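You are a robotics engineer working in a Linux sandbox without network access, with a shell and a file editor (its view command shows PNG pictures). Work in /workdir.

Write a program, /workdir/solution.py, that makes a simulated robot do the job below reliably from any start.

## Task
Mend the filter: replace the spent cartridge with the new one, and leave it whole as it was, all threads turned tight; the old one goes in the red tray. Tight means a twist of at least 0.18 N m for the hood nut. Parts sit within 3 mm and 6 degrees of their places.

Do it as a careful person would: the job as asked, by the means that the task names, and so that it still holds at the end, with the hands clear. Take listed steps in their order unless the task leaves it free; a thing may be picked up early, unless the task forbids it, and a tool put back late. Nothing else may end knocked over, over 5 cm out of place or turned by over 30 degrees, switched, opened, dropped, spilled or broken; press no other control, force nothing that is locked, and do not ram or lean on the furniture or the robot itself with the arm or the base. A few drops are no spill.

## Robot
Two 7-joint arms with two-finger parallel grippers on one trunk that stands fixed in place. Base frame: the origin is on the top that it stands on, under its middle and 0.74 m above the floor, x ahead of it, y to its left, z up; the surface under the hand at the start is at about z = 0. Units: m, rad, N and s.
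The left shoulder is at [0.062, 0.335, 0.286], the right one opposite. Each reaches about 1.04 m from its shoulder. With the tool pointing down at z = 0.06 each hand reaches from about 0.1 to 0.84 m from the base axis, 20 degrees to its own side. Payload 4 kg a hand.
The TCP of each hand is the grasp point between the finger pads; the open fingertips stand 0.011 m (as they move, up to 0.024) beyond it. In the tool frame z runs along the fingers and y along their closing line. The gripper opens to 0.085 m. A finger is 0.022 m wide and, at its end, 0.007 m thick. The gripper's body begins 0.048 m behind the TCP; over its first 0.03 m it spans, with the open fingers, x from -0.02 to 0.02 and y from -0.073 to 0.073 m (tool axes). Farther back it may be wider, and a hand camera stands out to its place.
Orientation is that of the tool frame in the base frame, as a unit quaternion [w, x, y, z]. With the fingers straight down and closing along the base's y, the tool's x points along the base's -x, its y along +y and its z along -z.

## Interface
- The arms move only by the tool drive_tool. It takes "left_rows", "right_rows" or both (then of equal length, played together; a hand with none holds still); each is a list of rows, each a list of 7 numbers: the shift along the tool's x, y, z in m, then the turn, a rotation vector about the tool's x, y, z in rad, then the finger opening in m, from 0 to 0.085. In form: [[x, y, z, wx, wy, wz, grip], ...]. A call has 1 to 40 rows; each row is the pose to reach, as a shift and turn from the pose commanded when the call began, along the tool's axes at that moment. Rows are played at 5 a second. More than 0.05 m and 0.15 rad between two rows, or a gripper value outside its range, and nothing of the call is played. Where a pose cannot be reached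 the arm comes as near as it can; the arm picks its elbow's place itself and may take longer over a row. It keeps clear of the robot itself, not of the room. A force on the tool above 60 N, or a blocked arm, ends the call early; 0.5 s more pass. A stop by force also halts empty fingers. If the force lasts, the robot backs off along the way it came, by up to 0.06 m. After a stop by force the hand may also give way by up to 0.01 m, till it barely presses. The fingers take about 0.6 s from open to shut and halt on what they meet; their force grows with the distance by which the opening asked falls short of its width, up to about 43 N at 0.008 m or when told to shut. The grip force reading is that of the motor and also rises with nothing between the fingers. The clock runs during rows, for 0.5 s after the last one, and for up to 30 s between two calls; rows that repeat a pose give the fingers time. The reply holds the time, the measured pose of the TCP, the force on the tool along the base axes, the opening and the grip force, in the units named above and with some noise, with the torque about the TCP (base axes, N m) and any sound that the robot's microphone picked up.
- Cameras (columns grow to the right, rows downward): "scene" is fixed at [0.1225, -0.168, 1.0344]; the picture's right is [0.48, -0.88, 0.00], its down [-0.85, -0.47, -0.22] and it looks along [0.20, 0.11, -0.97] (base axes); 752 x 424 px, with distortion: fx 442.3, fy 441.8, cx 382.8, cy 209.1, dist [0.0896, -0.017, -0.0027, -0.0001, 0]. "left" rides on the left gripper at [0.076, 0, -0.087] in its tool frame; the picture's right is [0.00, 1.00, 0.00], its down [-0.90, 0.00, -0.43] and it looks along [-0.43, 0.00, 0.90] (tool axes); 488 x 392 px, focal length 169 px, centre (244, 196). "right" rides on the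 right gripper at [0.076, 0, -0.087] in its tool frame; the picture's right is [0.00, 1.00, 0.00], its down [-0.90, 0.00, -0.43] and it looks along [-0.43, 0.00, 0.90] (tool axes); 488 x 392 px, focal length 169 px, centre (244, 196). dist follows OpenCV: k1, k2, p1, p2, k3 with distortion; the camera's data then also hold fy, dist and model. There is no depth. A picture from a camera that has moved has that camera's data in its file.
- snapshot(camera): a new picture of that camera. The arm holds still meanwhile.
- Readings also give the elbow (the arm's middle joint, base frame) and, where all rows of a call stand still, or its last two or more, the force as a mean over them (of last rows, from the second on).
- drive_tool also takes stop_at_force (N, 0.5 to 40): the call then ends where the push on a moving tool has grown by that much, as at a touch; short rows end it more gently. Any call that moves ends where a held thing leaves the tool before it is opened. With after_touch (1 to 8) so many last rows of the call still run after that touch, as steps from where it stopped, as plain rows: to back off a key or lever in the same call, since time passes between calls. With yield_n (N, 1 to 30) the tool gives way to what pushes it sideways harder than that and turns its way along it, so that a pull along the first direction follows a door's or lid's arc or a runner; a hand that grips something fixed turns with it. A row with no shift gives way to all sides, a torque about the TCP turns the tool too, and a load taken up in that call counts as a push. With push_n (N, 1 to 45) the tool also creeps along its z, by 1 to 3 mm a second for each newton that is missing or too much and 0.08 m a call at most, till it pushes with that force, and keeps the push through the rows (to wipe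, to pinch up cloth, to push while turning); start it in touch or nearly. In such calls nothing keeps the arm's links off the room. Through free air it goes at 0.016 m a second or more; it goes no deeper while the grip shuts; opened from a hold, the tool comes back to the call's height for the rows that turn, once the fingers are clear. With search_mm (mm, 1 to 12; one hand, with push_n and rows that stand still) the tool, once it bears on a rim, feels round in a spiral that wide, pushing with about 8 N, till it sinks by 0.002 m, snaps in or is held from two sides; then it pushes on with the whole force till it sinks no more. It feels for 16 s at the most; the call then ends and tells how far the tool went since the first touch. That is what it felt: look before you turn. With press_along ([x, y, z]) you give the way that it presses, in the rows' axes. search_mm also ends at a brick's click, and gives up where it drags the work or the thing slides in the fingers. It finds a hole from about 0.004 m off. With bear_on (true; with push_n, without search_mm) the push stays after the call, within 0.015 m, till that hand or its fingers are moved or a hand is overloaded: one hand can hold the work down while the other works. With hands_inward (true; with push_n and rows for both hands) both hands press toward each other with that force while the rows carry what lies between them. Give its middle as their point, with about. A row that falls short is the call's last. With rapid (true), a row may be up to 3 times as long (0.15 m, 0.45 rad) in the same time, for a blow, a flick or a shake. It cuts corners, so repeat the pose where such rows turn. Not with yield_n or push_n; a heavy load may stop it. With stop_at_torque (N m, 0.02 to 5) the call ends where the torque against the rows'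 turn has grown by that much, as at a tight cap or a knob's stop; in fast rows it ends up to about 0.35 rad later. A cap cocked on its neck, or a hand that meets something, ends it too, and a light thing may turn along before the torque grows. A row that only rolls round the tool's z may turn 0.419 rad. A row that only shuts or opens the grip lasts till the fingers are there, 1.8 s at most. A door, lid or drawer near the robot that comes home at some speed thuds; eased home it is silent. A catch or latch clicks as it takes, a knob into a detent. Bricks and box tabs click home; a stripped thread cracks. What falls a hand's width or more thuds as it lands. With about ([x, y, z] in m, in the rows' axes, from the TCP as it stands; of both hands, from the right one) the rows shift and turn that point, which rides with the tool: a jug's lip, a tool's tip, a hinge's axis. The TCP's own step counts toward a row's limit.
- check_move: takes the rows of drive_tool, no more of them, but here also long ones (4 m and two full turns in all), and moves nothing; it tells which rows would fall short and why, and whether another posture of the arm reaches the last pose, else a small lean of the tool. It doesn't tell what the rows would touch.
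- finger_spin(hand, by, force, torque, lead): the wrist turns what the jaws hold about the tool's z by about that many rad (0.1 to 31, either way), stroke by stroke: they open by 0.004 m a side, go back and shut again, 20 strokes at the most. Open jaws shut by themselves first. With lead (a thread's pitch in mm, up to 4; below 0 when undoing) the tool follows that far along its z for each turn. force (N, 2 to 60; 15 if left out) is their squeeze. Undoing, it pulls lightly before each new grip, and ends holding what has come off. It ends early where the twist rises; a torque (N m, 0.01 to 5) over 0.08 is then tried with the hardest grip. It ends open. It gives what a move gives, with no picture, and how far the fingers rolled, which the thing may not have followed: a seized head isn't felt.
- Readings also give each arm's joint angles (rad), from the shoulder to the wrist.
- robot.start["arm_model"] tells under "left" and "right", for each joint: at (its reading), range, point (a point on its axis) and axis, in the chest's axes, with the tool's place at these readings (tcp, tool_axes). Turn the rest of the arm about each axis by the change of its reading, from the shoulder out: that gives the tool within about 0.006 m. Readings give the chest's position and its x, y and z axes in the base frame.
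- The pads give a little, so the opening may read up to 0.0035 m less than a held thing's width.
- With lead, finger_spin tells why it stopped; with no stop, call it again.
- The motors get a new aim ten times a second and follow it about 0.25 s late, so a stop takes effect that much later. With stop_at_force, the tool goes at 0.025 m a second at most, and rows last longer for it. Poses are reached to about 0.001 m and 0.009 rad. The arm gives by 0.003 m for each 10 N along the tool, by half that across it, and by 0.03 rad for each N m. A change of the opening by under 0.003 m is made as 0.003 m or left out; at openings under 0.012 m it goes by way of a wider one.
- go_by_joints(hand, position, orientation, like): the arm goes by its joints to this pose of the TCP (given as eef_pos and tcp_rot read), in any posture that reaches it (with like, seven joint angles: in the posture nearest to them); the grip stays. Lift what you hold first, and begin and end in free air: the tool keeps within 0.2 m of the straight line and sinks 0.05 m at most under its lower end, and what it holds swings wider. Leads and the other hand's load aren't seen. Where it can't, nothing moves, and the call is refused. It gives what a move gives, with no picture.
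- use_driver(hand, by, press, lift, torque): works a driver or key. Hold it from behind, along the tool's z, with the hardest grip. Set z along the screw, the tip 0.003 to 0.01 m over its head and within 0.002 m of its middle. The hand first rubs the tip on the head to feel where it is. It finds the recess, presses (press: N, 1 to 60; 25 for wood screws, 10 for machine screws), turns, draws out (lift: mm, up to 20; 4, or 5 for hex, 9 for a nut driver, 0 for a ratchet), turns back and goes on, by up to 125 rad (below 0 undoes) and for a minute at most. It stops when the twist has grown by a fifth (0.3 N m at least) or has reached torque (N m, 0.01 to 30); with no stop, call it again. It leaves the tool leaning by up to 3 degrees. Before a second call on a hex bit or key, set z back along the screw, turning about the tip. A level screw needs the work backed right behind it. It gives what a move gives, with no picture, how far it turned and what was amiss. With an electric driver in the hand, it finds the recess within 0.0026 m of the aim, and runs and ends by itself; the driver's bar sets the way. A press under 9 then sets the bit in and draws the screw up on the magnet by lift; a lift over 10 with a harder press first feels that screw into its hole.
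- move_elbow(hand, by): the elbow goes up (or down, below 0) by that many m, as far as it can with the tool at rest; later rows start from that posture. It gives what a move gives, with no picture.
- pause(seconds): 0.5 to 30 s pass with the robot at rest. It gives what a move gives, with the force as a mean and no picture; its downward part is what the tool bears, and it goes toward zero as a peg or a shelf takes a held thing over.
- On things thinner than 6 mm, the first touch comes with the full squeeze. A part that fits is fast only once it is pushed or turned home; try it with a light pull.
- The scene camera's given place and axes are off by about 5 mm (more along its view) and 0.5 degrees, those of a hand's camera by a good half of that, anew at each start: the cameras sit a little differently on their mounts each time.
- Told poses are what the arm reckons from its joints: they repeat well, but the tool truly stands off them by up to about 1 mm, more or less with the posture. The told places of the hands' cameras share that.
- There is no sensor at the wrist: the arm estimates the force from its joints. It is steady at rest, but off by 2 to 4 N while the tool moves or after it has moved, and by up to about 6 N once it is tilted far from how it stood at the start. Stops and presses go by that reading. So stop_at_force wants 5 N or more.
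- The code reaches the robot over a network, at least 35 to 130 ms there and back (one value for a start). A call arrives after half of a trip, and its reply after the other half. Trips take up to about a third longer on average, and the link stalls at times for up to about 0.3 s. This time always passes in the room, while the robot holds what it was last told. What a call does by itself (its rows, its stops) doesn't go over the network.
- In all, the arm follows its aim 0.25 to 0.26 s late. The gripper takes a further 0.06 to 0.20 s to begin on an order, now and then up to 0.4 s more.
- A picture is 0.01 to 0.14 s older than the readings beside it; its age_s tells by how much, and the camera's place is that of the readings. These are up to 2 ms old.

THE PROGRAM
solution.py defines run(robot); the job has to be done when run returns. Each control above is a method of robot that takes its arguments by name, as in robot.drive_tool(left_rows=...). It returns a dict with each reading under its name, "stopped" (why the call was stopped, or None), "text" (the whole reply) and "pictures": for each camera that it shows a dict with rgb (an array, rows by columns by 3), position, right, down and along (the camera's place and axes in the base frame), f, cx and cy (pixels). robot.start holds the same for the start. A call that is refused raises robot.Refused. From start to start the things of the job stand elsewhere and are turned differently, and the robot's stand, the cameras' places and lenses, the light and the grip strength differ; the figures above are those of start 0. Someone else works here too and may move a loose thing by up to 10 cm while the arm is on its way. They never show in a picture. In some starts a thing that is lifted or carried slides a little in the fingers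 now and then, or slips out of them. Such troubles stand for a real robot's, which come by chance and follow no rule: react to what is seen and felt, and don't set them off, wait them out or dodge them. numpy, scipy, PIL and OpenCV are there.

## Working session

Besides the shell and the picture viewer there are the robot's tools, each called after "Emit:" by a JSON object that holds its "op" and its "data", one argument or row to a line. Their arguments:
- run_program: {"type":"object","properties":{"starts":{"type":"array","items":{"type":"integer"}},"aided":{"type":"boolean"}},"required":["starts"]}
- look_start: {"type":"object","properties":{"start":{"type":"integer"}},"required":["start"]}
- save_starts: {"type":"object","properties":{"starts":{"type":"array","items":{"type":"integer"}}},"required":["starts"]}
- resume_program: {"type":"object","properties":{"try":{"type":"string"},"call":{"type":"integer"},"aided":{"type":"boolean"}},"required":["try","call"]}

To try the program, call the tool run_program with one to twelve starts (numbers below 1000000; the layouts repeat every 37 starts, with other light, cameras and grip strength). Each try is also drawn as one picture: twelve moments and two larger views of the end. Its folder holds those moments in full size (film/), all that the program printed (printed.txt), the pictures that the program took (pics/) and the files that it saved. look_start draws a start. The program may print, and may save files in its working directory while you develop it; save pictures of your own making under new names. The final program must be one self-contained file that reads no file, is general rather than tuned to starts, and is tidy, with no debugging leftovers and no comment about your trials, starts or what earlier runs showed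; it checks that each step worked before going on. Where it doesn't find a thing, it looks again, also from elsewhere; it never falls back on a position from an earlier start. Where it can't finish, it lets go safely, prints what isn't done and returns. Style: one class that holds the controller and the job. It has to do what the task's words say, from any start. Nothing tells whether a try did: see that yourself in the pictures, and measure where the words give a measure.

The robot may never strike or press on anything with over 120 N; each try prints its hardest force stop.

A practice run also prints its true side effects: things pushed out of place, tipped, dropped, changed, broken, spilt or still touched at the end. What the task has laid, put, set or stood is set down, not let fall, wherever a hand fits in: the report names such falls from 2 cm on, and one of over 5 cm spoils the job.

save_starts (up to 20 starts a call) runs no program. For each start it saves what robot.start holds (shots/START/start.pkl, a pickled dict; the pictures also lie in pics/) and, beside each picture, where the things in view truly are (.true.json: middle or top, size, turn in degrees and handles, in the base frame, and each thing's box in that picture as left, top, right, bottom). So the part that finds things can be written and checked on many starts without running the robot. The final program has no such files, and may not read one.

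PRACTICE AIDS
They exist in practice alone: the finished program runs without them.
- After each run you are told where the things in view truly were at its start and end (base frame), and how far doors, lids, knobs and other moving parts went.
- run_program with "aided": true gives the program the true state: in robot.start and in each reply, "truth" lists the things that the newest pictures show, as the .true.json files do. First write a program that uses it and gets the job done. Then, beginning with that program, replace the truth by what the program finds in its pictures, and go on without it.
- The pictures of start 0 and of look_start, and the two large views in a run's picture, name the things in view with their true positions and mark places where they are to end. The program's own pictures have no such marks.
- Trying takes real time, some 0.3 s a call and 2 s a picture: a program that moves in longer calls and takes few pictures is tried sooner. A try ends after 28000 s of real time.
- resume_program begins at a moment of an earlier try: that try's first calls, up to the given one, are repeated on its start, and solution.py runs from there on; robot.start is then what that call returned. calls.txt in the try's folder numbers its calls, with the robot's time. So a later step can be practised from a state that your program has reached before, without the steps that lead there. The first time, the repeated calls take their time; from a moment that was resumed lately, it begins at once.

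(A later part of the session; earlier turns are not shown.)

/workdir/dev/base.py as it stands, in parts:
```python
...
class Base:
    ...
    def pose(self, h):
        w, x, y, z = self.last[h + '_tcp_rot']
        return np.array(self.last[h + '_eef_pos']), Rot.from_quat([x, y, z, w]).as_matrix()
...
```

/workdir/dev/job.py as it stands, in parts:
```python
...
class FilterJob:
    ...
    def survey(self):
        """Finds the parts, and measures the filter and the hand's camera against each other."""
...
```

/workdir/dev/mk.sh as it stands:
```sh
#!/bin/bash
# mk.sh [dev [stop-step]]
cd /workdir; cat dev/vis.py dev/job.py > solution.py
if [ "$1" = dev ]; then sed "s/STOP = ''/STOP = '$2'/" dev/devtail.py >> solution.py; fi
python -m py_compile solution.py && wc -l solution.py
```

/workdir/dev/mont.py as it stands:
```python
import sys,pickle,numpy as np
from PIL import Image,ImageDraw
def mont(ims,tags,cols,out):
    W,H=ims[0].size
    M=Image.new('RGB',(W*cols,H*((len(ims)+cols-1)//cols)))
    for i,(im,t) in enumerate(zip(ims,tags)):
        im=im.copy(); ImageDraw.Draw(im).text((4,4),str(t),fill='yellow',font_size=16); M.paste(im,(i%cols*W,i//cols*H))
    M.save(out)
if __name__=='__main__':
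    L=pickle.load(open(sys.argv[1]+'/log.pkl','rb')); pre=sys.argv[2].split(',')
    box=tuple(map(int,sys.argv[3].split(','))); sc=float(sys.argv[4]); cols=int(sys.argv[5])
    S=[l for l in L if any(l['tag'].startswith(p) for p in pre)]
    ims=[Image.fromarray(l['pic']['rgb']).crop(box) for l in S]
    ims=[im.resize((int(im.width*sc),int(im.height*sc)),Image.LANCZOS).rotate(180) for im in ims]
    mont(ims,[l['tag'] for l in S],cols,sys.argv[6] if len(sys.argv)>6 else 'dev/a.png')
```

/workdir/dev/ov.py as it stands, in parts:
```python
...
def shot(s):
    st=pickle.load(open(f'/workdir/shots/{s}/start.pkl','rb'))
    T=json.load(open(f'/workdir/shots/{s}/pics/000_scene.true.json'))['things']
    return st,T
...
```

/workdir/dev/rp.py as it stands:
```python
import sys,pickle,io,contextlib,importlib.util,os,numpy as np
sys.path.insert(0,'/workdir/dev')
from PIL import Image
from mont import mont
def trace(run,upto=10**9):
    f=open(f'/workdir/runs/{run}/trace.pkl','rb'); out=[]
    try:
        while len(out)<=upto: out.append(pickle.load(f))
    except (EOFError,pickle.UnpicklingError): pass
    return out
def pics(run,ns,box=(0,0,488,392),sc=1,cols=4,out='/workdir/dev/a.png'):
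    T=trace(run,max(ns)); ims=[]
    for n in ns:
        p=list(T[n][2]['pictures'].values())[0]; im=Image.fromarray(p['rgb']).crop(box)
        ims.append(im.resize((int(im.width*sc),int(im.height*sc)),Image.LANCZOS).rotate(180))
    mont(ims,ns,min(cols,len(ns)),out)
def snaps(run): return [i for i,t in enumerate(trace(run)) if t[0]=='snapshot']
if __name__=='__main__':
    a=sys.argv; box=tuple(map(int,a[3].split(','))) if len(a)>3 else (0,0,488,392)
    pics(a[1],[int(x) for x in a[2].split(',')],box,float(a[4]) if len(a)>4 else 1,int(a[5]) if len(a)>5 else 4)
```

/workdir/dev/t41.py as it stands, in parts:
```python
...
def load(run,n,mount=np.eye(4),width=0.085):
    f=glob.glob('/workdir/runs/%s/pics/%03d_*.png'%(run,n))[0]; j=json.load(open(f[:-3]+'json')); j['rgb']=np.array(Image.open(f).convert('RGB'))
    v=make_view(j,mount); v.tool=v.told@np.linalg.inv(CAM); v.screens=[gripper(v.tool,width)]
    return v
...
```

```bash
cd /workdir && python - <<'E'
import json,glob,re
import numpy as np
# where did the retry in 838207 happen?
L=open('runs/036_start838207/calls.txt').read().splitlines()
print(len(L)); 
fs=sorted(glob.glob('runs/036_start838207/pics/*.json'))
print(len(fs), fs[:3], fs[-3:])
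for f in fs[-95:]:
    d=json.load(open(f)); print(f.split('/')[-1], np.round(d['position'],3), end=' | ')
E
cat dev/pm.py; dev/mk.sh dev "find the parts"; tail -12 solution.py
```

```text
596
198 ['runs/036_start838207/pics/000_left.json', 'runs/036_start838207/pics/000_right.json', 'runs/036_start838207/pics/000_scene.json'] ['runs/036_start838207/pics/646_left.json', 'runs/036_start838207/pics/647_left.json', 'runs/036_start838207/pics/648_left.json']
375_left.json [0.53  0.576 0.192] | 380_left.json [0.529 0.577 0.191] | 386_left.json [0.529 0.577 0.19 ] | 391_left.json [0.53  0.575 0.19 ] | 397_left.json [0.539 0.59  0.192] | 399_left.json [0.55  0.603 0.192] | 401_left.json [0.563 0.612 0.191] | 403_left.json [0.577 0.618 0.191] | 405_left.json [0.592 0.622 0.191] | 407_left.json [0.609 0.622 0.191] | 409_left.json [0.624 0.619 0.191] | 411_left.json [0.639 0.612 0.191] | 414_left.json [0.652 0.603 0.191] | 416_left.json [0.663 0.591 0.191] | 418_left.json [0.671 0.578 0.191] | 420_left.json [0.676 0.562 0.191] | 424_left.json [0.531 0.576 0.187] | 430_left.json [0.541 0.59  0.19 ] | 432_left.json [0.551 0.602 0.189] | 434_left.json [0.565 0.611 0.189] | 436_left.json [0.58  0.618 0.189] | 438_left.json [0.595 0.621 0.189] | 440_left.json [0.611 0.621 0.19 ] | 442_left.json [0.626 0.618 0.19 ] | 444_left.json [0.64  0.611 0.19 ] | 446_left.json [0.654 0.602 0.19 ] | 449_left.json [0.665 0.591 0.19 ] | 451_left.json [0.673 0.576 0.19 ] | 453_left.json [0.677 0.562 0.19 ] | 458_left.json [0.532 0.576 0.227] | 461_left.json [0.534 0.578 0.225] | 463_left.json [0.534 0.578 0.19 ] | 469_left.json [0.544 0.592 0.189] | 471_left.json [0.555 0.604 0.189] | 473_left.json [0.567 0.613 0.189] | 475_left.json [0.581 0.619 0.189] | 477_left.json [0.597 0.623 0.189] | 479_left.json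 [0.613 0.623 0.189] | 484_left.json [0.535 0.578 0.186] | 490_left.json [0.545 0.593 0.187] | 492_left.json [0.556 0.605 0.182] | 494_left.json [0.569 0.614 0.182] | 499_left.json [0.542 0.692 0.228] | 501_left.json [0.542 0.691 0.173] | 503_left.json [0.543 0.692 0.138] | 506_left.json [0.543 0.691 0.139] | 509_left.json [0.493 0.533 0.251] | 511_left.json [0.551 0.58  0.252] | 513_left.json [0.551 0.58  0.211] | 519_left.json [0.55  0.58  0.229] | 521_left.json [0.421 0.561 0.232] | 523_left.json [0.42  0.56  0.232] | 525_left.json [0.42  0.56  0.197] | 530_left.json [0.42  0.561 0.194] | 535_left.json [0.419 0.56  0.193] | 541_left.json [0.419 0.559 0.193] | 546_left.json [0.42  0.56  0.193] | 551_left.json [0.419 0.56  0.192] | 556_left.json [0.418 0.56  0.19 ] | 562_left.json [0.419 0.559 0.19 ] | 568_left.json [0.427 0.573 0.191] | 570_left.json [0.437 0.586 0.191] | 572_left.json [0.449 0.596 0.191] | 574_left.json [0.463 0.603 0.191] | 576_left.json [0.479 0.607 0.191] | 578_left.json [0.495 0.608 0.191] | 580_left.json [0.51  0.606 0.19 ] | 582_left.json [0.525 0.6   0.19 ] | 584_left.json [0.539 0.592 0.19 ] | 586_left.json [0.55  0.581 0.19 ] | 588_left.json [0.559 0.568 0.19 ] | 590_left.json [0.564 0.553 0.19 ] | 592_left.json [0.567 0.537 0.19 ] | 594_left.json [0.566 0.522 0.19 ] | 596_left.json [0.562 0.506 0.19 ] | 598_left.json [0.555 0.492 0.191] | 600_left.json [0.545 0.48  0.19 ] | 602_left.json [0.532 0.47  0.19 ] | 605_left.json [0.519 0.462 0.19 ] | 607_left.json [0.503 0.458 0.19 ] | 609_left.json [0.488 0.457 0.19 ] | 611_left.json [0.472 0.46  0.19 ] | 615_left.json [0.42  0.559 0.19 ] | 621_left.json [0.427 0.574 0.191] | 623_left.json [0.437 0.587 0.19 ] | 628_left.json [0.538 0.617 0.227] | 630_left.json [0.624 0.549 0.228] | 632_left.json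 [0.624 0.55  0.194] | 634_left.json [0.624 0.549 0.16 ] | 637_left.json [0.624 0.549 0.16 ] | 643_left.json [0.527 0.606 0.228] | 645_left.json [0.525 0.605 0.229] | 646_left.json [0.525 0.605 0.229] | 647_left.json [0.525 0.605 0.229] | 648_left.json [0.525 0.605 0.229] | """pm.py run cols scale n n n ... : montage of a clean run's own pictures"""
import sys,glob,json
from PIL import Image, ImageDraw
run,cols,sc=sys.argv[1],int(sys.argv[2]),float(sys.argv[3]); ims=[]
for n in sys.argv[4:]:
    f=glob.glob('/workdir/runs/%s/pics/%03d_*.png'%(run,int(n)))[0]; j=json.load(open(f[:-3]+'json'))
    im=Image.open(f).convert('RGB').rotate(180).resize((int(488*sc),int(392*sc)),Image.LANCZOS)
    ImageDraw.Draw(im).text((3,3),'%s %s'%(n,[round(x,3) for x in j['position']]),fill=(255,255,0)); ims.append(im)
w,h=ims[0].size; M=Image.new('RGB',(w*cols,h*((len(ims)+cols-1)//cols)))
for i,im in enumerate(ims): M.paste(im,(i%cols*w,i//cols*h))
M.save('/workdir/dev/a.png')
1633 solution.py
        r = super().insist(name, traced, *things)
        if os.environ.get('STOP', STOP) == name: raise SystemExit
        return r
SCORES = []; _search = search; STOP = 'find the parts'
def search(*a):
    r = _search(*a); SCORES.append(max([x[0] for x in r] or [0])); return r
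FS = []; _sf = search_fallen
def search_fallen(*a):
    r = _sf(*a); FS[:] = [x[0] for x in r]; return r
def run(robot):
    try: Dev(Tap(robot)).run()
    except SystemExit: pass
```

```bash
cd /workdir && python dev/pm.py 036_start838207 3 0.8 449 451 453 458 484 494
```

```text
(no output)
```

View /workdir/dev/a.png

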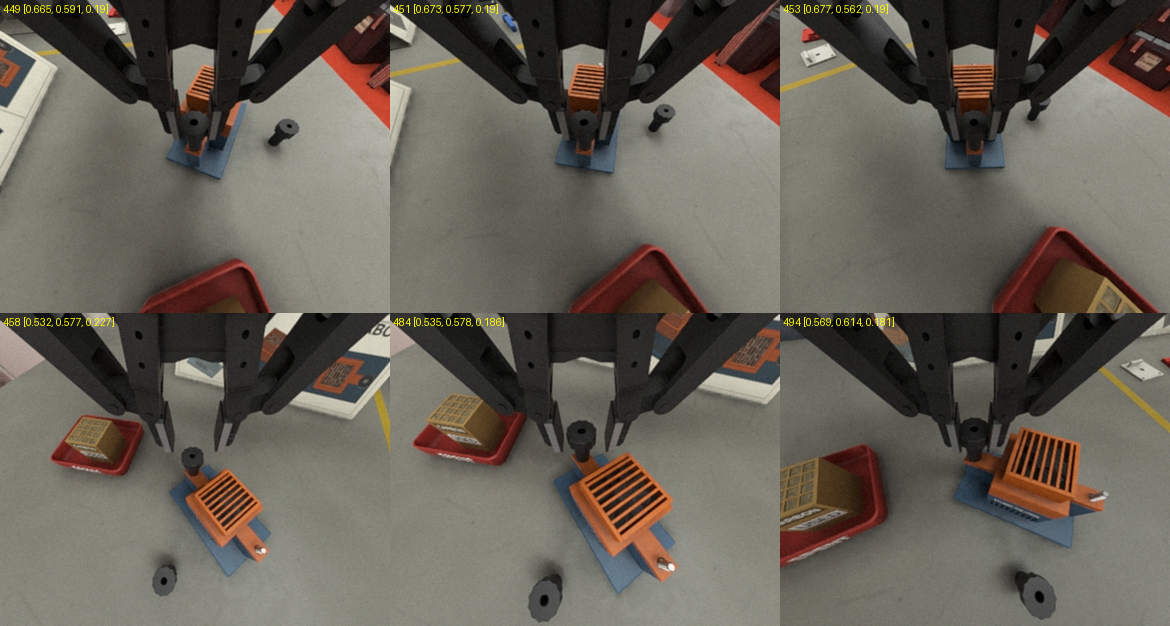

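Emit:
{"op": "run_program", "data": {
  "starts": [787932]
}}

```text
start 787932: the program ran to its end; ended at 43 s after 16 calls; force stops 0; side effects: none; picture: runs/037_start787932/film.png
truly, at the start (base frame, m): filter tub middle [0.41, -0.122, 0.033], turned -123.0 degrees; new cartridge middle [0.256, 0.034, 0.028], turned 50.0 degrees; fan hood middle [0.41, -0.122, 0.066], turned -123.0 degrees; hood nut middle [0.442, -0.074, 0.072], turned -123.0 degrees; hood nut middle [0.379, -0.171, 0.072], turned -123.0 degrees; red tray top [0.413, 0.154, 0.004], turned 86.0 degrees; fume filter leaflet middle [0.617, 0.047, 0.133], turned -92.0 degrees; scrap tray middle [0.413, 0.154, 0.013], turned 86.0 degrees; extruder cover middle [0.39, -0.395, 0.007], turned -84.0 degrees; extruder body middle [0.38, -0.495, 0.011], turned -98.0 degrees; tension lever middle [0.27, -0.429, 0.007], turned -80.0 degrees; pivot bush middle [0.28, -0.52, 0.008], turned -90.0 degrees; extruder leaflet middle [0.609, -0.63, 0.133], turned -90.0 degrees
truly, at the end (base frame, m): filter tub middle [0.41, -0.122, 0.033], turned -123.0 degrees; new cartridge middle [0.256, 0.034, 0.028], turned 50.0 degrees; fan hood middle [0.41, -0.122, 0.066], turned -123.0 degrees; hood nut middle [0.442, -0.074, 0.072], turned -123.0 degrees; hood nut middle [0.379, -0.171, 0.072], turned -123.0 degrees; red tray top [0.413, 0.154, 0.004], turned 86.0 degrees; fume filter leaflet middle [0.617, 0.047, 0.133], turned -92.0 degrees; scrap tray middle [0.413, 0.154, 0.013], turned 86.0 degrees; extruder cover middle [0.39, -0.395, 0.007], turned -84.0 degrees; pivot bush middle [0.28, -0.52, 0.008], turned -90.0 degrees; tension lever middle [0.27, -0.429, 0.007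], turned -80.0 degrees; extruder body middle [0.38, -0.495, 0.011], turned -98.0 degrees; feed knob middle [0.355, -0.73, 0.007], turned 90.0 degrees; idler bearing middle [0.28, -0.74, 0.004], turned -90.0 degrees; extruder leaflet middle [0.609, -0.63, 0.133], turned -90.0 degrees
While trying to find the parts: the arm doesn't get to where it should
```

```bash
cd /workdir && head -24 runs/037_start787932/log.txt | cut -c1-330; echo; grep -l "isn't seen under the hand" runs/*/printed.txt; echo; grep -h "While" runs/03[2-6]_*/printed.txt | sed 's/.*: //' | sort | uniq -c | sort -rn
```

```text
0 0.0 STEP find the parts @0/0
0 0.0   spot 0.8 False [0.43 0.4  0.49] leaflet None @6/6
0 0.0   spot 0.8 True [0.92 0.9  0.93] tub [409.8, -120.5, 33.0] 56.8 tilt0.0 f0.30 @9/9
0 0.0   spot 0.8 True [0.97 0.96 0.91] tray [414.0, 154.4, 4.0] -95.1 tilt0.0 f0.29 @10/10
0 0.0   spot 0.8 True [0.69 0.78 0.28] new c [258.6, 32.1, 28.0] -39.4 tilt0.0 f0.91 @13/13
1 14.7    . l 7 [0.0869, -0.1994, 0.0002, -0.0001, -0.002, 0.1344, 0.085]  -> [0.3828, -0.0723, 0.257] w 0.0851 g 0.1 F [1.1, -0.6, 1.2] T 0.17 j7 2.128 left hand out of reach, approached as far as the arm can: row 5 (row 5: the arm would meet the other arm; short by 0.011 m and 0.0 rad) @26/13
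2 15.4    . l 3 [0.0133, -0.0439, -0.0005, 0.004, -0.0003, 0.0304, 0.085]  -> [0.383, -0.0719, 0.257] w 0.0851 g 0.1 F [1.1, -0.4, 1.2] T 0.11 j7 2.131 left hand out of reach, approached as far as the arm can: row 1 (row 1: the arm would meet the other arm; short by 0.023 m and 0.017 rad) @28/13
3 16.2    . l 3 [0.0134, -0.0443, -0.0004, 0.002, -0.0001, 0.0304, 0.085]  -> [0.383, -0.0719, 0.257] w 0.0851 g 0.0 F [1.0, -0.3, 1.3] T 0.11 j7 2.131 left hand out of reach, approached as far as the arm can: row 1 (row 1: the arm would meet the other arm; short by 0.023 m and 0.017 rad) @29/13
4 17.0    . l 3 [0.0134, -0.0443, -0.0004, 0.002, -0.0001, 0.0304, 0.085]  -> [0.383, -0.0719, 0.257] w 0.0851 g 0.0 F [1.0, -0.4, 1.1] T 0.09 j7 2.131 left hand out of reach, approached as far as the arm can: row 1 (row 1: the arm would meet the other arm; short by 0.023 m and 0.017 rad) @29/13
4 17.0 TROUBLE the arm doesn't get to where it should ['survey', 'choose_arm', 'calibrate', 'calibrate', 'hover', 'travel', 'move'] @29/13
5 18.0    . l 2 [0.0, 0.0, 0.0, 0.0, 0.0, -0.0, 0.085]  -> [0.3831, -0.0719, 0.257] w 0.0851 g 0.0 F [1.2, -0.4, 1.0] T 0.1 j7 2.131 @30/13
5 18.0   spot 0.8 True [0.56 0.42 0.49] leafl [602.7, 46.8, 129.9] -91.0 tilt60.0 f0.08 @37/20
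6 26.5    . r 6 [-0.0001, -0.0002, -0.0888, 0.0, -0.0, -0.0, 0.085]  -> [0.4272, -0.3361, 0.3602] w 0.0851 g 0.1 F [2.5, -2.4, -0.4] T -0.09 j7 -2.267 @45/20
7 28.5    . r 7 [0.1499, -0.1777, -0.0002, -0.0001, 0.002, -0.0834, 0.085]  -> [0.2776, -0.5131, 0.3599] w 0.0851 g 0.1 F [0.6, -1.1, 0.3] T 0.04 j7 -1.798 @48/20
8 29.7    . l 3 [0.0134, -0.0443, -0.0005, 0.002, -0.0001, 0.0304, 0.085]  -> [0.3653, -0.1142, 0.2578] w 0.0851 g 0.0 F [0.7, 0.4, 0.4] T 0.12 j7 2.089 @49/20
9 31.1    . l 4 [-0.0, -0.0001, 0.1175, -0.0, -0.0006, -0.0011, 0.085]  -> [0.3655, -0.1147, 0.1403] w 0.0851 g 0.1 F [-0.4, 0.5, 2.0] T 0.18 j7 2.04 @51/20
10 31.1   spot 0.0 True [0.94] tub [408.5, -121.7, 33.0] 57.3 tilt0.0 f0.57 @52/20
11 34.9    . l 13 [-0.0436, -0.0461, -0.0001, 0.0004, -0.0005, -1.5689, 0.085]  -> [0.4023, -0.1667, 0.1401] w 0.0851 g 0.1 F [0.0, -0.6, 1.0] T 0.13 j7 0.695 @56/20
12 34.9   spot 0.0 True [0.94] tub [408.7, -122.2, 33.0] 57.2 tilt0.0 f0.40 @59/21
13 38.8    . l 13 [-0.0439, -0.046, 0.0003, 0.0007, 0.0006, -1.5694, 0.085]  -> [0.4544, -0.1284, 0.1398] w 0.0851 g 0.0 F [-0.6, -0.3, 1.0] T -0.09 j7 -0.578 @63/21
14 38.8   spot 0.0 True [0.93] tub [409.4, -122.9, 33.0] 57.4 tilt0.0 f0.76 @65/22
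15 42.7    . l 13 [-0.044, -0.0451, -0.0001, 0.0005, 0.0004, -1.5718, 0.085]  -> [0.4165, -0.0786, 0.1402] w 0.0851 g 0.1 F [-0.2, -0.4, 0.8] T 0.19 j7 -1.902 @68/22
16 42.7   spot 0.0 True [0.94] tub [409.4, -122.6, 33.0] 57.4 tilt0.0 f0.81 @71/22
16 42.7   FRONT True tub [409.0, -122.3, 33.0] -122.7 tilt0.0 f0.63 @72/23

runs/036_start838207/printed.txt

     28 the arm doesn't get to where it should
     13 dropped the hood on purpose
     11 dropped the nut on purpose
     10 dropped the spent cartridge on purpose
      8 the new cartridge slipped out of the fingers
      8 dropped the new cartridge on purpose
      7 that is out of the arm's reach
      6 the hood didn't come to rest where it should
      5 the new cartridge has been moved
      5 the new cartridge doesn't go into its place
      4 the nut slipped out of the fingers
      4 the nut no longer stands where it stood
      4 the hood slipped out of the fingers
      2 the tub has been moved
      2 the nut isn't seen where it should be
      2 the hood isn't seen where it should be
      2 the fingers met something on their way to the nut
      1 the tray doesn't stay where it is
      1 the nut has been moved
      1 the new cartridge isn't seen where it should be
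      1 the filter isn't seen under the hand
      1 the filter came up with the hood
```

```bash
cd /workdir && ls shots | wc -l; ls shots | tr '\n' ' '; cat dev/bench.py | head -60; sed -n 400,560p dev/vis.py
```

```text
37
0 1 10 11 12 13 14 15 16 17 18 19 2 20 21 22 23 24 25 26 27 28 29 3 30 31 32 33 34 35 36 4 5 6 7 8 9 """collects (picture, width, mount, truth) from aided runs"""
import sys,re; sys.path.insert(0,'/workdir/dev')
from rp import *; from vis import *; import vis
from ov import posed
np.set_printoptions(suppress=True,linewidth=200,precision=2)
NM={'filter tub':'tub','fan hood':'hood','hood nut':'nut','new cartridge':'new cartridge','spent cartridge':'spent cartridge'}
def things(r):
    T=r['truth']; return T['things'] if isinstance(T,dict) else T
def views(run,a=0,b=10**9):
    m=[l for l in open(f'/workdir/runs/{run}/log.txt') if ' mount ' in l][0]
    v=[np.array(x.split(),float)*1e-3 for x in re.findall(r'\[([^\],]*)\]',m)[:3]]; M=frame(v[0],spin(v[1]))
    CAM=frame(v[2] if len(v)>2 else (.0763,0,-.0875),spin((-.3488,-.3488,1.5425))); h=m.split()[3]
    w=.085
    for i,(n,kw,r) in enumerate(trace(run,b)):
        if n=='drive_tool' and isinstance(r,dict): w=r[h+'_width']
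        if n=='snapshot' and kw['camera']==h and i>=a:
            p=r['pictures'][h]; tool=frame(p['position'],np.array([p['right'],p['down'],p['along']]).T)@np.linalg.inv(CAM)
            def mk(p=p,tool=tool,w=w): return make_view(p,M,[gripper(tool,w)])
            yield i,mk,tool,w,(things(r) if r.get('truth') else None)
def scene(T): return [part(NM[t['name']],posed(t),tilt=t.get('tilt')) for t in T if t['name'] in NM]
    found = [best(frame(blob, axes), 1.0) for blob in places for axes in attitudes]
    for keep, count, scale in ((6, 8, 0.6), (3, 12, 0.3), (2, 15, 0.12)):
        # Upright, lying and upturned poses may look much alike, so the best of each kind stay in the running.
        ranks = [sorted((r for r in found if round(r[1][2, 2]) == up), key=lambda r: -r[0]) for up in (1, 0, -1)]
        found = [climb(one, count, scale) for rank in ranks for one in rank[:keep]]
    return [(score, pose @ np.linalg.inv(middle)) for score, pose in found]


def patch(view, scene, pose, facing, *spans):
    """The pixels of a grid on a part's face, and whether each of them shows."""
    points = apply(pose, lattice(*[np.arange(low, high + 1, 2.5) for low, high in spans]).reshape(-1, 3) * MM)
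    pixels, way = project(view, points), view.pose[:3, 3] - points.mean(0)
    if way @ pose[:3, :3] @ facing < 0.15 * np.linalg.norm(way):
        return pixels, np.zeros(len(pixels), bool)
    return pixels, cast(view, scene + view.screens, pixels).depth > (points - view.pose[:3, 3]) @ view.pose[:3, 2] - 0.02


def mark_shares(view, scene, mark, poses):
    """How much of a mark on a part shows where it would be, for each of some poses of the part."""
    image, patches = likeness(view, mark[0]).astype(np.float32), [patch(view, scene, pose, *mark[1:]) for pose in poses]
    return np.array([(sample(image, pixels).ravel() * shows).mean() for pixels, shows in patches])


def label_sign(view, scene, pose):
    """How clearly the tub shows its lettering where a pose has it."""
    return mark_shares(view, scene, TUB_LABEL, [pose])[0]


def slot_sign(view, scene, pose):
    """How clearly the empty tub shows the slot for the key, dark in its rim, where a pose has it."""
    pixels, shows = patch(view, scene, pose, (0, 0, 1), (-15, 15), (28.5, 28.5), (46, 46))
    light = sample(view.tint, pixels)[:, 2]
    return shows.all() * ramp(np.median(light) - light[5:8].mean(), 0.1, 0.8)


def front_signs(view, scene, pose):
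    """How clearly the new cartridge shows its green label and, opposite it, its key where a pose has them."""
    signs = 0.0
    for side in (0, 1):
        pixels, shows = patch(view, scene, pose @ upright(yaw=side * np.pi), (0, -1, 0), (-20, 20), (-25.1, -25.1), (5, 50))
        if shows.mean() > 0.97:
            red, blue, light = sample(view.tint, pixels).reshape(17, -1, 3).T
            band = (red + blue)[:8].mean() - (red + blue)[-4:].mean()
            relief = light[:13] - np.median(light[:13], 1)[:, None]
            relief -= np.linspace(-1, 1, 17) * (relief[:, -3:].mean() - relief[:, :3].mean()) / 1.75
            rib, flanks = (np.sqrt((relief[:, columns] ** 2).mean()) for columns in (range(5, 12), range(-3, 3)))
            signs += 0.25 * ramp(rib - flanks, 0.015, 0.05) * (flanks < 0.1) if side else 0.5 * ramp(band, 0.04, 0.16)
    return signs


def face_up(views, others, thing, pose):
    """The ways of turning a cartridge within its outline that are worth trying."""
    middle = frame((0, 0, 0.028))
    poses = [pose @ middle @ frame(axes=axes) @ np.linalg.inv(middle) for axes in Rotation.create_group("O").as_matrix()]
    if thing.kind == "spent cartridge":
        return sorted(poses, key=lambda pose: -round(pose[2, 2], 6))[:12:4]
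    ends = sum(mark_shares(view, others, mark, poses) for view in views for mark in ENDS)
    return [poses[np.argmax(ends + [sum(front_signs(view, others, pose) for view in views) for pose in poses])]]


def bare_table(view, places):
    """Which of these level places show as plain table."""
    light = cv2.GaussianBlur(view.tint[..., 2], (0, 0), 0.8)
    rough = cv2.morphologyEx(light, cv2.MORPH_GRADIENT, np.ones((3, 3)))
    plain = (np.hypot(view.tint[..., 0], view.tint[..., 1]) < 0.14) & (light > -0.6) & (light < 0.3) & (rough < 0.12)
    points = np.dstack([places, np.zeros(places.shape[:2])])
    near = np.linalg.norm(points - view.pose[:3, 3], axis=2) < 0.003 * view.focal[0]
    return near & (sample(plain * open_pixels(view, view.screens), project(view, points)) > 0.9)


# ---------------------------------------------------------------- measuring a part by its edges

def outline(view, scene, thing):
    """The points on a part's edges that show in the picture, with their normals and the colours on both sides."""
    points = apply(thing.pose, thing.shape.points)
    pixels = project(view, points)
    along = project(view, points + thing.shape.tangents @ thing.pose[:3, :3].T * MM) - pixels
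    length = np.linalg.norm(along, axis=1)
    depth = (points - view.pose[:3, 3]) @ view.pose[:3, 2]
    facing = length * depth / view.focal[0] / MM
    inside = (pixels > 4).all(1) & (pixels < np.array(view.rgb.shape[1::-1]) - 5).all(1)
    k = np.flatnonzero(inside & (depth > 0.02) & (facing > 0.3))
    across = along[k][:, ::-1] * (1, -1) / length[k, None]
    a, b = (cast(view, scene + view.screens, pixels[k] + side * across) for side in (-0.05, 0.05))
    ridge = ((a.normal * b.normal).sum(1) < 0.8) & (((b.normal - a.normal) * (b.point - a.point)).sum(1) > 0)
    shows = (np.abs(np.minimum(a.depth, b.depth) - depth[k]) < 0.0006) \
        & ((a.colour != b.colour) | (np.abs(a.depth - b.depth) > 0.002) | ridge) \
        & ~np.isin(a.colour, (HAND, VAGUE)) & ~np.isin(b.colour, (HAND, VAGUE))
    k = k[shows]
    return Record(points=points[k], pixels=pixels[k], across=across[shows], change=TINT[b.colour[shows]] - TINT[a.colour[shows]],
                  weight=np.minimum(facing[k], 1))


def match(view, edge, reach):
    """How many pixels across from each outline point a fitting edge lies in the picture, and how clear it is."""
    offsets = np.arange(-reach - 2, reach + 2.01, 0.5)
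    line = edge.pixels[:, None] + offsets[:, None] * edge.across[:, None]
    rgb = sum(sample(view.rgb, line + k * edge.across[:, None, ::-1] * (1, -1)) for k in (-1, 0, 1)) / 3
    slope = np.sqrt(((rgb[:, 2:] - rgb[:, :-2]) ** 2).mean(2))
    tint = sample(view.tint, line)
    change, wanted = tint[:, 8:] - tint[:, :-8], edge.change.copy()
    wanted[np.hypot(wanted[:, 0], wanted[:, 1]) > 0.1, 2] = 0
    fitting = ramp((change * wanted[:, None]).sum(2) / ((wanted ** 2).sum(1)[:, None] + 1e-6), 0.1, 0.35)
    crease = np.linalg.norm(wanted, axis=1) < 0.15
    fitting[crease] = 0.6 * ramp(np.hypot(change[crease, :, 0], change[crease, :, 1]), 0.35, 0.15)
    here, before, after, offsets = slope[:, 3:-3], slope[:, 2:-4], slope[:, 4:-2], offsets[4:-4]
    clear = fitting * here ** 2 / (here ** 2 + 36) * ((here >= before) & (here > after))
    pick = np.arange(len(clear)), (clear * np.sqrt(here) * np.exp(-(offsets / reach) ** 2)).argmax(1)
    here, before, after = here[pick], before[pick], after[pick]
    return offsets[pick[1]] + 0.25 * np.clip((after - before) / np.maximum(2 * here - before - after, 1e-3), -1, 1), clear[pick]


def fit(views, scene, movers, reaches=(4, 3, 2, 2, 1.5)):
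    """Moves groups of parts or cameras till the parts' outlines lie on the edges in the pictures.

    Each mover is a group and how far it is likely to be off, along and about its axes. Each moved part is left with
    `fitted`, the share of its outline that was found."""
    spread = np.concatenate([np.array(s, float) for _, s in movers]) + 1e-7
    total = np.zeros(len(spread))
    things = [t for t in scene if any(t is member for group, _ in movers for member in group)]
    for reach in reaches:
        slopes, offsets, weights = [np.zeros((0, len(spread)))], [np.zeros(0)], [np.zeros(0)]
        for thing in things:
            found = shown = 0.0
            for view in views:
                edge = outline(view, scene, thing)
                if not len(edge.points):
                    continue
                offset, clear = match(view, edge, reach)
                seen = (edge.points - view.pose[:3, 3]) @ view.pose[:3, :3]
                across = edge.across * view.focal
                pull = np.c_[across, -(across * seen[:, :2]).sum(1) / seen[:, 2]] / seen[:, 2:] @ view.pose[:3, :3].T
                slope = np.zeros((len(pull), len(spread)))
                for i, (group, _) in enumerate(movers):
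                    for member, anchor, sign in ((thing, group[0].pose, 1), (view, view.pose, -1)):
                        if any(member is other for other in group):
                            lever = np.cross(edge.points - anchor[:3, 3], pull)
                            slope[:, 6 * i:6 * i + 6] = sign * np.c_[pull @ anchor[:3, :3], lever @ anchor[:3, :3]]
                slopes.append(slope)
                offsets.append(offset)
                weights.append(clear * edge.weight)
                found += edge.weight @ ((clear > 0.2) & (np.abs(offset) < 1))
                shown += edge.weight.sum()
            thing.fitted = found / max(shown, 20)
        slope, offset, weight = np.vstack(slopes), np.concatenate(offsets), np.concatenate(weights)
        step = np.zeros(len(spread))
        for soft in np.geomspace(reach, 0.3 * reach, 6):
            w = weight / (1 + ((offset - slope @ step) / soft) ** 2) ** 2
            step = np.linalg.solve(slope.T @ (slope * w[:, None]) + np.diag(spread ** -2.0),
                                   slope.T @ (w * offset) - total / spread ** 2)
        total += step
        for (group, _), change in zip(movers, step.reshape(-1, 6)):
            motion = frame(change[:3], spin(change[3:]))
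            shared = group[0].pose @ motion @ np.linalg.inv(group[0].pose)
            for member in group:
                member.pose = shared @ member.pose if hasattr(member, "shape") else member.pose @ motion
```

View /workdir/runs/036_start787932/pics/000_scene.png

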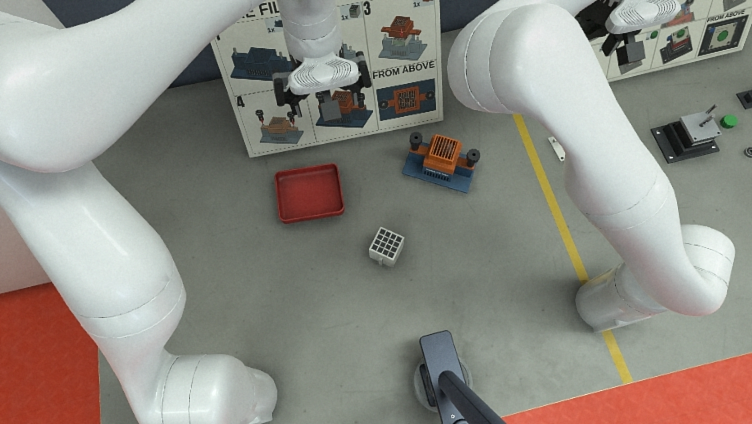

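Emit:
{"op": "save_starts", "data": {
  "starts": [1017,2015,3014,4013,1100,1101,1102,1103,1104,1105,1106,1107,1108,1109,1110,1111,1112,1113,1114,1115]
}}

```text
shots/1017: start.pkl, pics/000_scene.true.json, pics/000_right.true.json, pics/000_left.true.json
shots/2015: start.pkl, pics/000_scene.true.json, pics/000_right.true.json, pics/000_left.true.json
shots/3014: start.pkl, pics/000_scene.true.json, pics/000_right.true.json, pics/000_left.true.json
shots/4013: start.pkl, pics/000_scene.true.json, pics/000_right.true.json, pics/000_left.true.json
shots/1100: start.pkl, pics/000_scene.true.json, pics/000_right.true.json, pics/000_left.true.json
shots/1101: start.pkl, pics/000_scene.true.json, pics/000_right.true.json, pics/000_left.true.json
shots/1102: start.pkl, pics/000_scene.true.json, pics/000_right.true.json, pics/000_left.true.json
shots/1103: start.pkl, pics/000_scene.true.json, pics/000_right.true.json, pics/000_left.true.json
shots/1104: start.pkl, pics/000_scene.true.json, pics/000_right.true.json, pics/000_left.true.json
shots/1105: start.pkl, pics/000_scene.true.json, pics/000_right.true.json, pics/000_left.true.json
shots/1106: start.pkl, pics/000_scene.true.json, pics/000_right.true.json, pics/000_left.true.json
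shots/1107: start.pkl, pics/000_scene.true.json, pics/000_right.true.json, pics/000_left.true.json
shots/1108: start.pkl, pics/000_scene.true.json, pics/000_right.true.json, pics/000_left.true.json
shots/1109: start.pkl, pics/000_scene.true.json, pics/000_right.true.json, pics/000_left.true.json
shots/1110: start.pkl, pics/000_scene.true.json, pics/000_right.true.json, pics/000_left.true.json
shots/1111: start.pkl, pics/000_scene.true.json, pics/000_right.true.json, pics/000_left.true.json
shots/1112: start.pkl, pics/000_scene.true.json, pics/000_right.true.json, pics/000_left.true.json
shots/1113: start.pkl, pics/000_scene.true.json, pics/000_right.true.json, pics/000_left.true.json
shots/1114: start.pkl, pics/000_scene.true.json, pics/000_right.true.json, pics/000_left.true.json
shots/1115: start.pkl, pics/000_scene.true.json, pics/000_right.true.json, pics/000_left.true.json
```

Emit:
{"op": "save_starts", "data": {
  "starts": [1116,1117,1118,1119,1120,1121,1122,1123,1124,1125,1126,1127,1128,1129,1130,1131,1132,1133,1134,1135]
}}

```text
shots/1116: start.pkl, pics/000_scene.true.json, pics/000_right.true.json, pics/000_left.true.json
shots/1117: start.pkl, pics/000_scene.true.json, pics/000_right.true.json, pics/000_left.true.json
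shots/1118: start.pkl, pics/000_scene.true.json, pics/000_right.true.json, pics/000_left.true.json
shots/1119: start.pkl, pics/000_scene.true.json, pics/000_right.true.json, pics/000_left.true.json
shots/1120: start.pkl, pics/000_scene.true.json, pics/000_right.true.json, pics/000_left.true.json
shots/1121: start.pkl, pics/000_scene.true.json, pics/000_right.true.json, pics/000_left.true.json
start 1122: the simulator could not run this start; take another
shots/1123: start.pkl, pics/000_scene.true.json, pics/000_right.true.json, pics/000_left.true.json
shots/1124: start.pkl, pics/000_scene.true.json, pics/000_right.true.json, pics/000_left.true.json
shots/1125: start.pkl, pics/000_scene.true.json, pics/000_right.true.json, pics/000_left.true.json
shots/1126: start.pkl, pics/000_scene.true.json, pics/000_right.true.json, pics/000_left.true.json
shots/1127: start.pkl, pics/000_scene.true.json, pics/000_right.true.json, pics/000_left.true.json
shots/1128: start.pkl, pics/000_scene.true.json, pics/000_right.true.json, pics/000_left.true.json
shots/1129: start.pkl, pics/000_scene.true.json, pics/000_right.true.json, pics/000_left.true.json
shots/1130: start.pkl, pics/000_scene.true.json, pics/000_right.true.json, pics/000_left.true.json
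shots/1131: start.pkl, pics/000_scene.true.json, pics/000_right.true.json, pics/000_left.true.json
shots/1132: start.pkl, pics/000_scene.true.json, pics/000_right.true.json, pics/000_left.true.json
shots/1133: start.pkl, pics/000_scene.true.json, pics/000_right.true.json, pics/000_left.true.json
shots/1134: start.pkl, pics/000_scene.true.json, pics/000_right.true.json, pics/000_left.true.json
shots/1135: start.pkl, pics/000_scene.true.json, pics/000_right.true.json, pics/000_left.true.json
```

Emit:
{"op": "save_starts", "data": {
  "starts": [1136,1137,1138,1139,1140,1141,1142,1143,1144,1145,1146,1147,1148,1149,1150,1151,1152,1153,1154,1155]
}}

```text
shots/1136: start.pkl, pics/000_scene.true.json, pics/000_right.true.json, pics/000_left.true.json
shots/1137: start.pkl, pics/000_scene.true.json, pics/000_right.true.json, pics/000_left.true.json
shots/1138: start.pkl, pics/000_scene.true.json, pics/000_right.true.json, pics/000_left.true.json
shots/1139: start.pkl, pics/000_scene.true.json, pics/000_right.true.json, pics/000_left.true.json
shots/1140: start.pkl, pics/000_scene.true.json, pics/000_right.true.json, pics/000_left.true.json
shots/1141: start.pkl, pics/000_scene.true.json, pics/000_right.true.json, pics/000_left.true.json
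shots/1142: start.pkl, pics/000_scene.true.json, pics/000_right.true.json, pics/000_left.true.json
shots/1143: start.pkl, pics/000_scene.true.json, pics/000_right.true.json, pics/000_left.true.json
shots/1144: start.pkl, pics/000_scene.true.json, pics/000_right.true.json, pics/000_left.true.json
shots/1145: start.pkl, pics/000_scene.true.json, pics/000_right.true.json, pics/000_left.true.json
shots/1146: start.pkl, pics/000_scene.true.json, pics/000_right.true.json, pics/000_left.true.json
shots/1147: start.pkl, pics/000_scene.true.json, pics/000_right.true.json, pics/000_left.true.json
shots/1148: start.pkl, pics/000_scene.true.json, pics/000_right.true.json, pics/000_left.true.json
shots/1149: start.pkl, pics/000_scene.true.json, pics/000_right.true.json, pics/000_left.true.json
shots/1150: start.pkl, pics/000_scene.true.json, pics/000_right.true.json, pics/000_left.true.json
shots/1151: start.pkl, pics/000_scene.true.json, pics/000_right.true.json, pics/000_left.true.json
shots/1152: start.pkl, pics/000_scene.true.json, pics/000_right.true.json, pics/000_left.true.json
shots/1153: start.pkl, pics/000_scene.true.json, pics/000_right.true.json, pics/000_left.true.json
shots/1154: start.pkl, pics/000_scene.true.json, pics/000_right.true.json, pics/000_left.true.json
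shots/1155: start.pkl, pics/000_scene.true.json, pics/000_right.true.json, pics/000_left.true.json
```

Emit:
{"op": "save_starts", "data": {
  "starts": [1156,1157,1158,1159,1160,1161,1162,1163,1164,1165,1166,1167,1168,1169,1170,1171,1172,1173,787932,1164017]
}}

```text
refused: 1 to 20 whole numbers below 1000000
```

```bash
cd /workdir && nproc; ls shots/0 shots/0/pics; grep -l "shots" dev/*.py; cat dev/t20.py | head -50
```

```text
2
shots/0:
pics
start.pkl

shots/0/pics:
000_left.json
000_left.png
000_left.true.json
000_right.json
000_right.png
000_right.true.json
000_scene.json
000_scene.png
000_scene.true.json
dev/ov.py
dev/plan.py
dev/summ.py
import sys; sys.path.insert(0,'/workdir/dev')
from ov import *
import collections
names=collections.Counter()
for s in range(37):
    st,T=shot(s); names.update(t['name'] for t in T)
    sh={h:np.array(st['chest position'])+np.array(st['arm_model'][h]['point'][1])@np.array(st['chest axes']) for h in('left','right')}
    o=[]
    for n in ('filter tub','red tray','new cartridge','fume filter leaflet'):
        t=[x for x in T if x['name']==n]
        if not t: o.append(n[:5]+' none'); continue
        c=np.array(t[0].get('centre',t[0].get('top')))
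        o.append('%s(%.2f %.2f %d) L%.2f R%.2f'%(n[:3],c[0],c[1],t[0]['yaw'],np.linalg.norm((c-sh['left'])[:2]),np.linalg.norm((c-sh['right'])[:2])))
    print(s,*o[:3],o[3].split(' L')[0])
print(names)
```

Emit:
{"op": "save_starts", "data": {
  "starts": [1156,1157,1158,1159,1160,1161,1162,1163,1164,1165,1166,1167,1168,1169,1170,1171,1172,1173,787932,1201]
}}

```text
shots/1156: start.pkl, pics/000_scene.true.json, pics/000_right.true.json, pics/000_left.true.json
shots/1157: start.pkl, pics/000_scene.true.json, pics/000_right.true.json, pics/000_left.true.json
shots/1158: start.pkl, pics/000_scene.true.json, pics/000_right.true.json, pics/000_left.true.json
shots/1159: start.pkl, pics/000_scene.true.json, pics/000_right.true.json, pics/000_left.true.json
shots/1160: start.pkl, pics/000_scene.true.json, pics/000_right.true.json, pics/000_left.true.json
shots/1161: start.pkl, pics/000_scene.true.json, pics/000_right.true.json, pics/000_left.true.json
shots/1162: start.pkl, pics/000_scene.true.json, pics/000_right.true.json, pics/000_left.true.json
shots/1163: start.pkl, pics/000_scene.true.json, pics/000_right.true.json, pics/000_left.true.json
shots/1164: start.pkl, pics/000_scene.true.json, pics/000_right.true.json, pics/000_left.true.json
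shots/1165: start.pkl, pics/000_scene.true.json, pics/000_right.true.json, pics/000_left.true.json
shots/1166: start.pkl, pics/000_scene.true.json, pics/000_right.true.json, pics/000_left.true.json
shots/1167: start.pkl, pics/000_scene.true.json, pics/000_right.true.json, pics/000_left.true.json
shots/1168: start.pkl, pics/000_scene.true.json, pics/000_right.true.json, pics/000_left.true.json
shots/1169: start.pkl, pics/000_scene.true.json, pics/000_right.true.json, pics/000_left.true.json
shots/1170: start.pkl, pics/000_scene.true.json, pics/000_right.true.json, pics/000_left.true.json
shots/1171: start.pkl, pics/000_scene.true.json, pics/000_right.true.json, pics/000_left.true.json
shots/1172: start.pkl, pics/000_scene.true.json, pics/000_right.true.json, pics/000_left.true.json
shots/1173: start.pkl, pics/000_scene.true.json, pics/000_right.true.json, pics/000_left.true.json
shots/787932: start.pkl, pics/000_scene.true.json, pics/000_right.true.json, pics/000_left.true.json
shots/1201: start.pkl, pics/000_scene.true.json, pics/000_right.true.json, pics/000_left.true.json
```

```bash
cd /workdir && cat dev/ov.py | head -30; cat > dev/t50.py <<'E'
"""first-survey bench on all saved starts"""
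import sys,os,pickle,json,time; sys.path.insert(0,'/workdir/dev')
import numpy as np
src=open('/workdir/dev/vis.py').read()+open('/workdir/dev/job.py').read()
G={}; exec(src,G)
from ov import shot
class R:
    Refused=KeyError
def one(s):
    st,T=shot(s); r=R(); r.start=st
    j=G['FilterJob'](r)
    class Stop(Exception): pass
    def stop(*a): raise Stop
    j.choose_arm=stop
    t0=time.time()
    try: j.survey()
    except Stop: pass
    o=[]
    for n,th in (('fume filter leaflet',j.leaflet),('filter tub',j.tub),('red tray',j.tray),('new cartridge',j.new)):
        t=[x for x in T if x['name']==n]
        if th.pose is None: o.append('%s MISS%s'%(th.kind[:4],'' if t else '(not in view)')); continue
        if not t: o.append('%s found(no truth) %s'%(th.kind[:4],th.pose[:2,3].round(2))); continue
        c=np.array(t[0].get('centre',t[0].get('top')))
        p=G['apply'](th.pose,(0,.1485,0)) if th is j.leaflet else th.pose[:3,3]
        e=np.linalg.norm((p-c)[:2])
        o.append('%s %.0f%s'%(th.kind[:4],e*1e3,' WRONG' if e>.04 else ''))
    return '%d L%d %.0fs '%(s,s%37,time.time()-t0)+' | '.join(o)
if __name__=='__main__':
    from multiprocessing import Pool
    import cv2; cv2.setNumThreads(1)
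    S=[int(a) for a in sys.argv[1:]] or sorted(int(d) for d in os.listdir('/workdir/shots'))
    with Pool(2) as p:
        for l in p.imap(one,S): print(l,flush=True)
E
OMP_NUM_THREADS=1 OPENBLAS_NUM_THREADS=1 timeout 570 python dev/t50.py $(ls shots | awk '$1>100') > dev/o0.txt 2>&1; wc -l dev/o0.txt; grep "MISS\|WRONG\|no truth\|Error" dev/o0.txt; head -3 dev/o0.txt
```

```text
import sys,pickle,numpy as np,cv2
sys.path.insert(0,'/workdir/dev')
from PIL import Image,ImageDraw
from mont import mont
def toolof(rd,h='left'):
    from v0 import frame,Rotation
    w,x,y,z=rd[h+'_tcp_rot']; return frame(rd[h+'_eef_pos'],Rotation.from_quat([x,y,z,w]).as_matrix())
def draw(view,marks,box,sc,rot=True):
    im=Image.fromarray(np.clip(view.rgb,0,255).astype(np.uint8)).crop(box); im=im.resize((int(im.width*sc),int(im.height*sc)),Image.BICUBIC)
    d=ImageDraw.Draw(im)
    for uv,col in marks:
        for u,v in uv:
            x,y=(u+.5-box[0])*sc,(v+.5-box[1])*sc; d.rectangle([x-1,y-1,x,y],fill=col)
    return im.rotate(180) if rot else im
def loadlog(run): return pickle.load(open(f'/workdir/runs/{run}/log.pkl','rb'))
def tr(l,name):
    T=l['truth']; T=T['things'] if isinstance(T,dict) else T
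    return [t for t in T if t['name']==name]
import json
def shot(s):
    st=pickle.load(open(f'/workdir/shots/{s}/start.pkl','rb'))
    T=json.load(open(f'/workdir/shots/{s}/pics/000_scene.true.json'))['things']
    return st,T
def posed(t):
    from v0 import upright,frame
    c=t.get('centre',t.get('top')); z=t.get('foot_top_z',[0])[0]
    P=upright(c[0],c[1],z,np.radians(t['yaw']))
    if 'cartridge' in t['name']: P=P@frame((0,-.002,0))
    return P
def camtool(pic):
78 dev/o0.txt
1102 L29 15s leaf found(no truth) [0.66 0.25] | tub 4 | tray 16 | new  12
1103 L30 14s leaf found(no truth) [0.78 0.37] | tub 27 | tray 24 | new  36
1105 L32 15s leaf found(no truth) [0.78 0.33] | tub 3 | tray 6 | new  5
1117 L7 14s leaf found(no truth) [0.68 0.22] | tub 2 | tray 12 | new  7
1119 L9 16s leaf found(no truth) [0.75 0.34] | tub 14 | tray 10 | new  12
1120 L10 17s leaf found(no truth) [0.73 0.33] | tub 3 | tray 4 | new  4
1124 L14 14s leaf found(no truth) [0.76 0.33] | tub 3 | tray 2 | new  3
1140 L30 12s leaf found(no truth) [0.79 0.34] | tub 4 | tray 6 | new  5
1142 L32 15s leaf found(no truth) [0.78 0.33] | tub 8 | tray 5 | new  7
1144 L34 16s leaf MISS | tub 2 | tray 3 | new  8
1146 L36 16s leaf 11 | tub 1 | tray 10 | new  MISS
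1156 L9 14s leaf found(no truth) [0.76 0.32] | tub 4 | tray 3 | new  0
1157 L10 15s leaf found(no truth) [0.72 0.32] | tub 4 | tray 9 | new  6
1161 L14 13s leaf found(no truth) [0.77 0.34] | tub 7 | tray 2 | new  2
1163 L16 14s leaf 23 | tub 10 | tray 10 | new  MISS
1017 L18 15s leaf 19 | tub 4 | tray 1 | new  4
1100 L27 14s leaf 22 | tub 7 | tray 5 | new  6
1101 L28 14s leaf 17 | tub 1 | tray 4 | new  3
```

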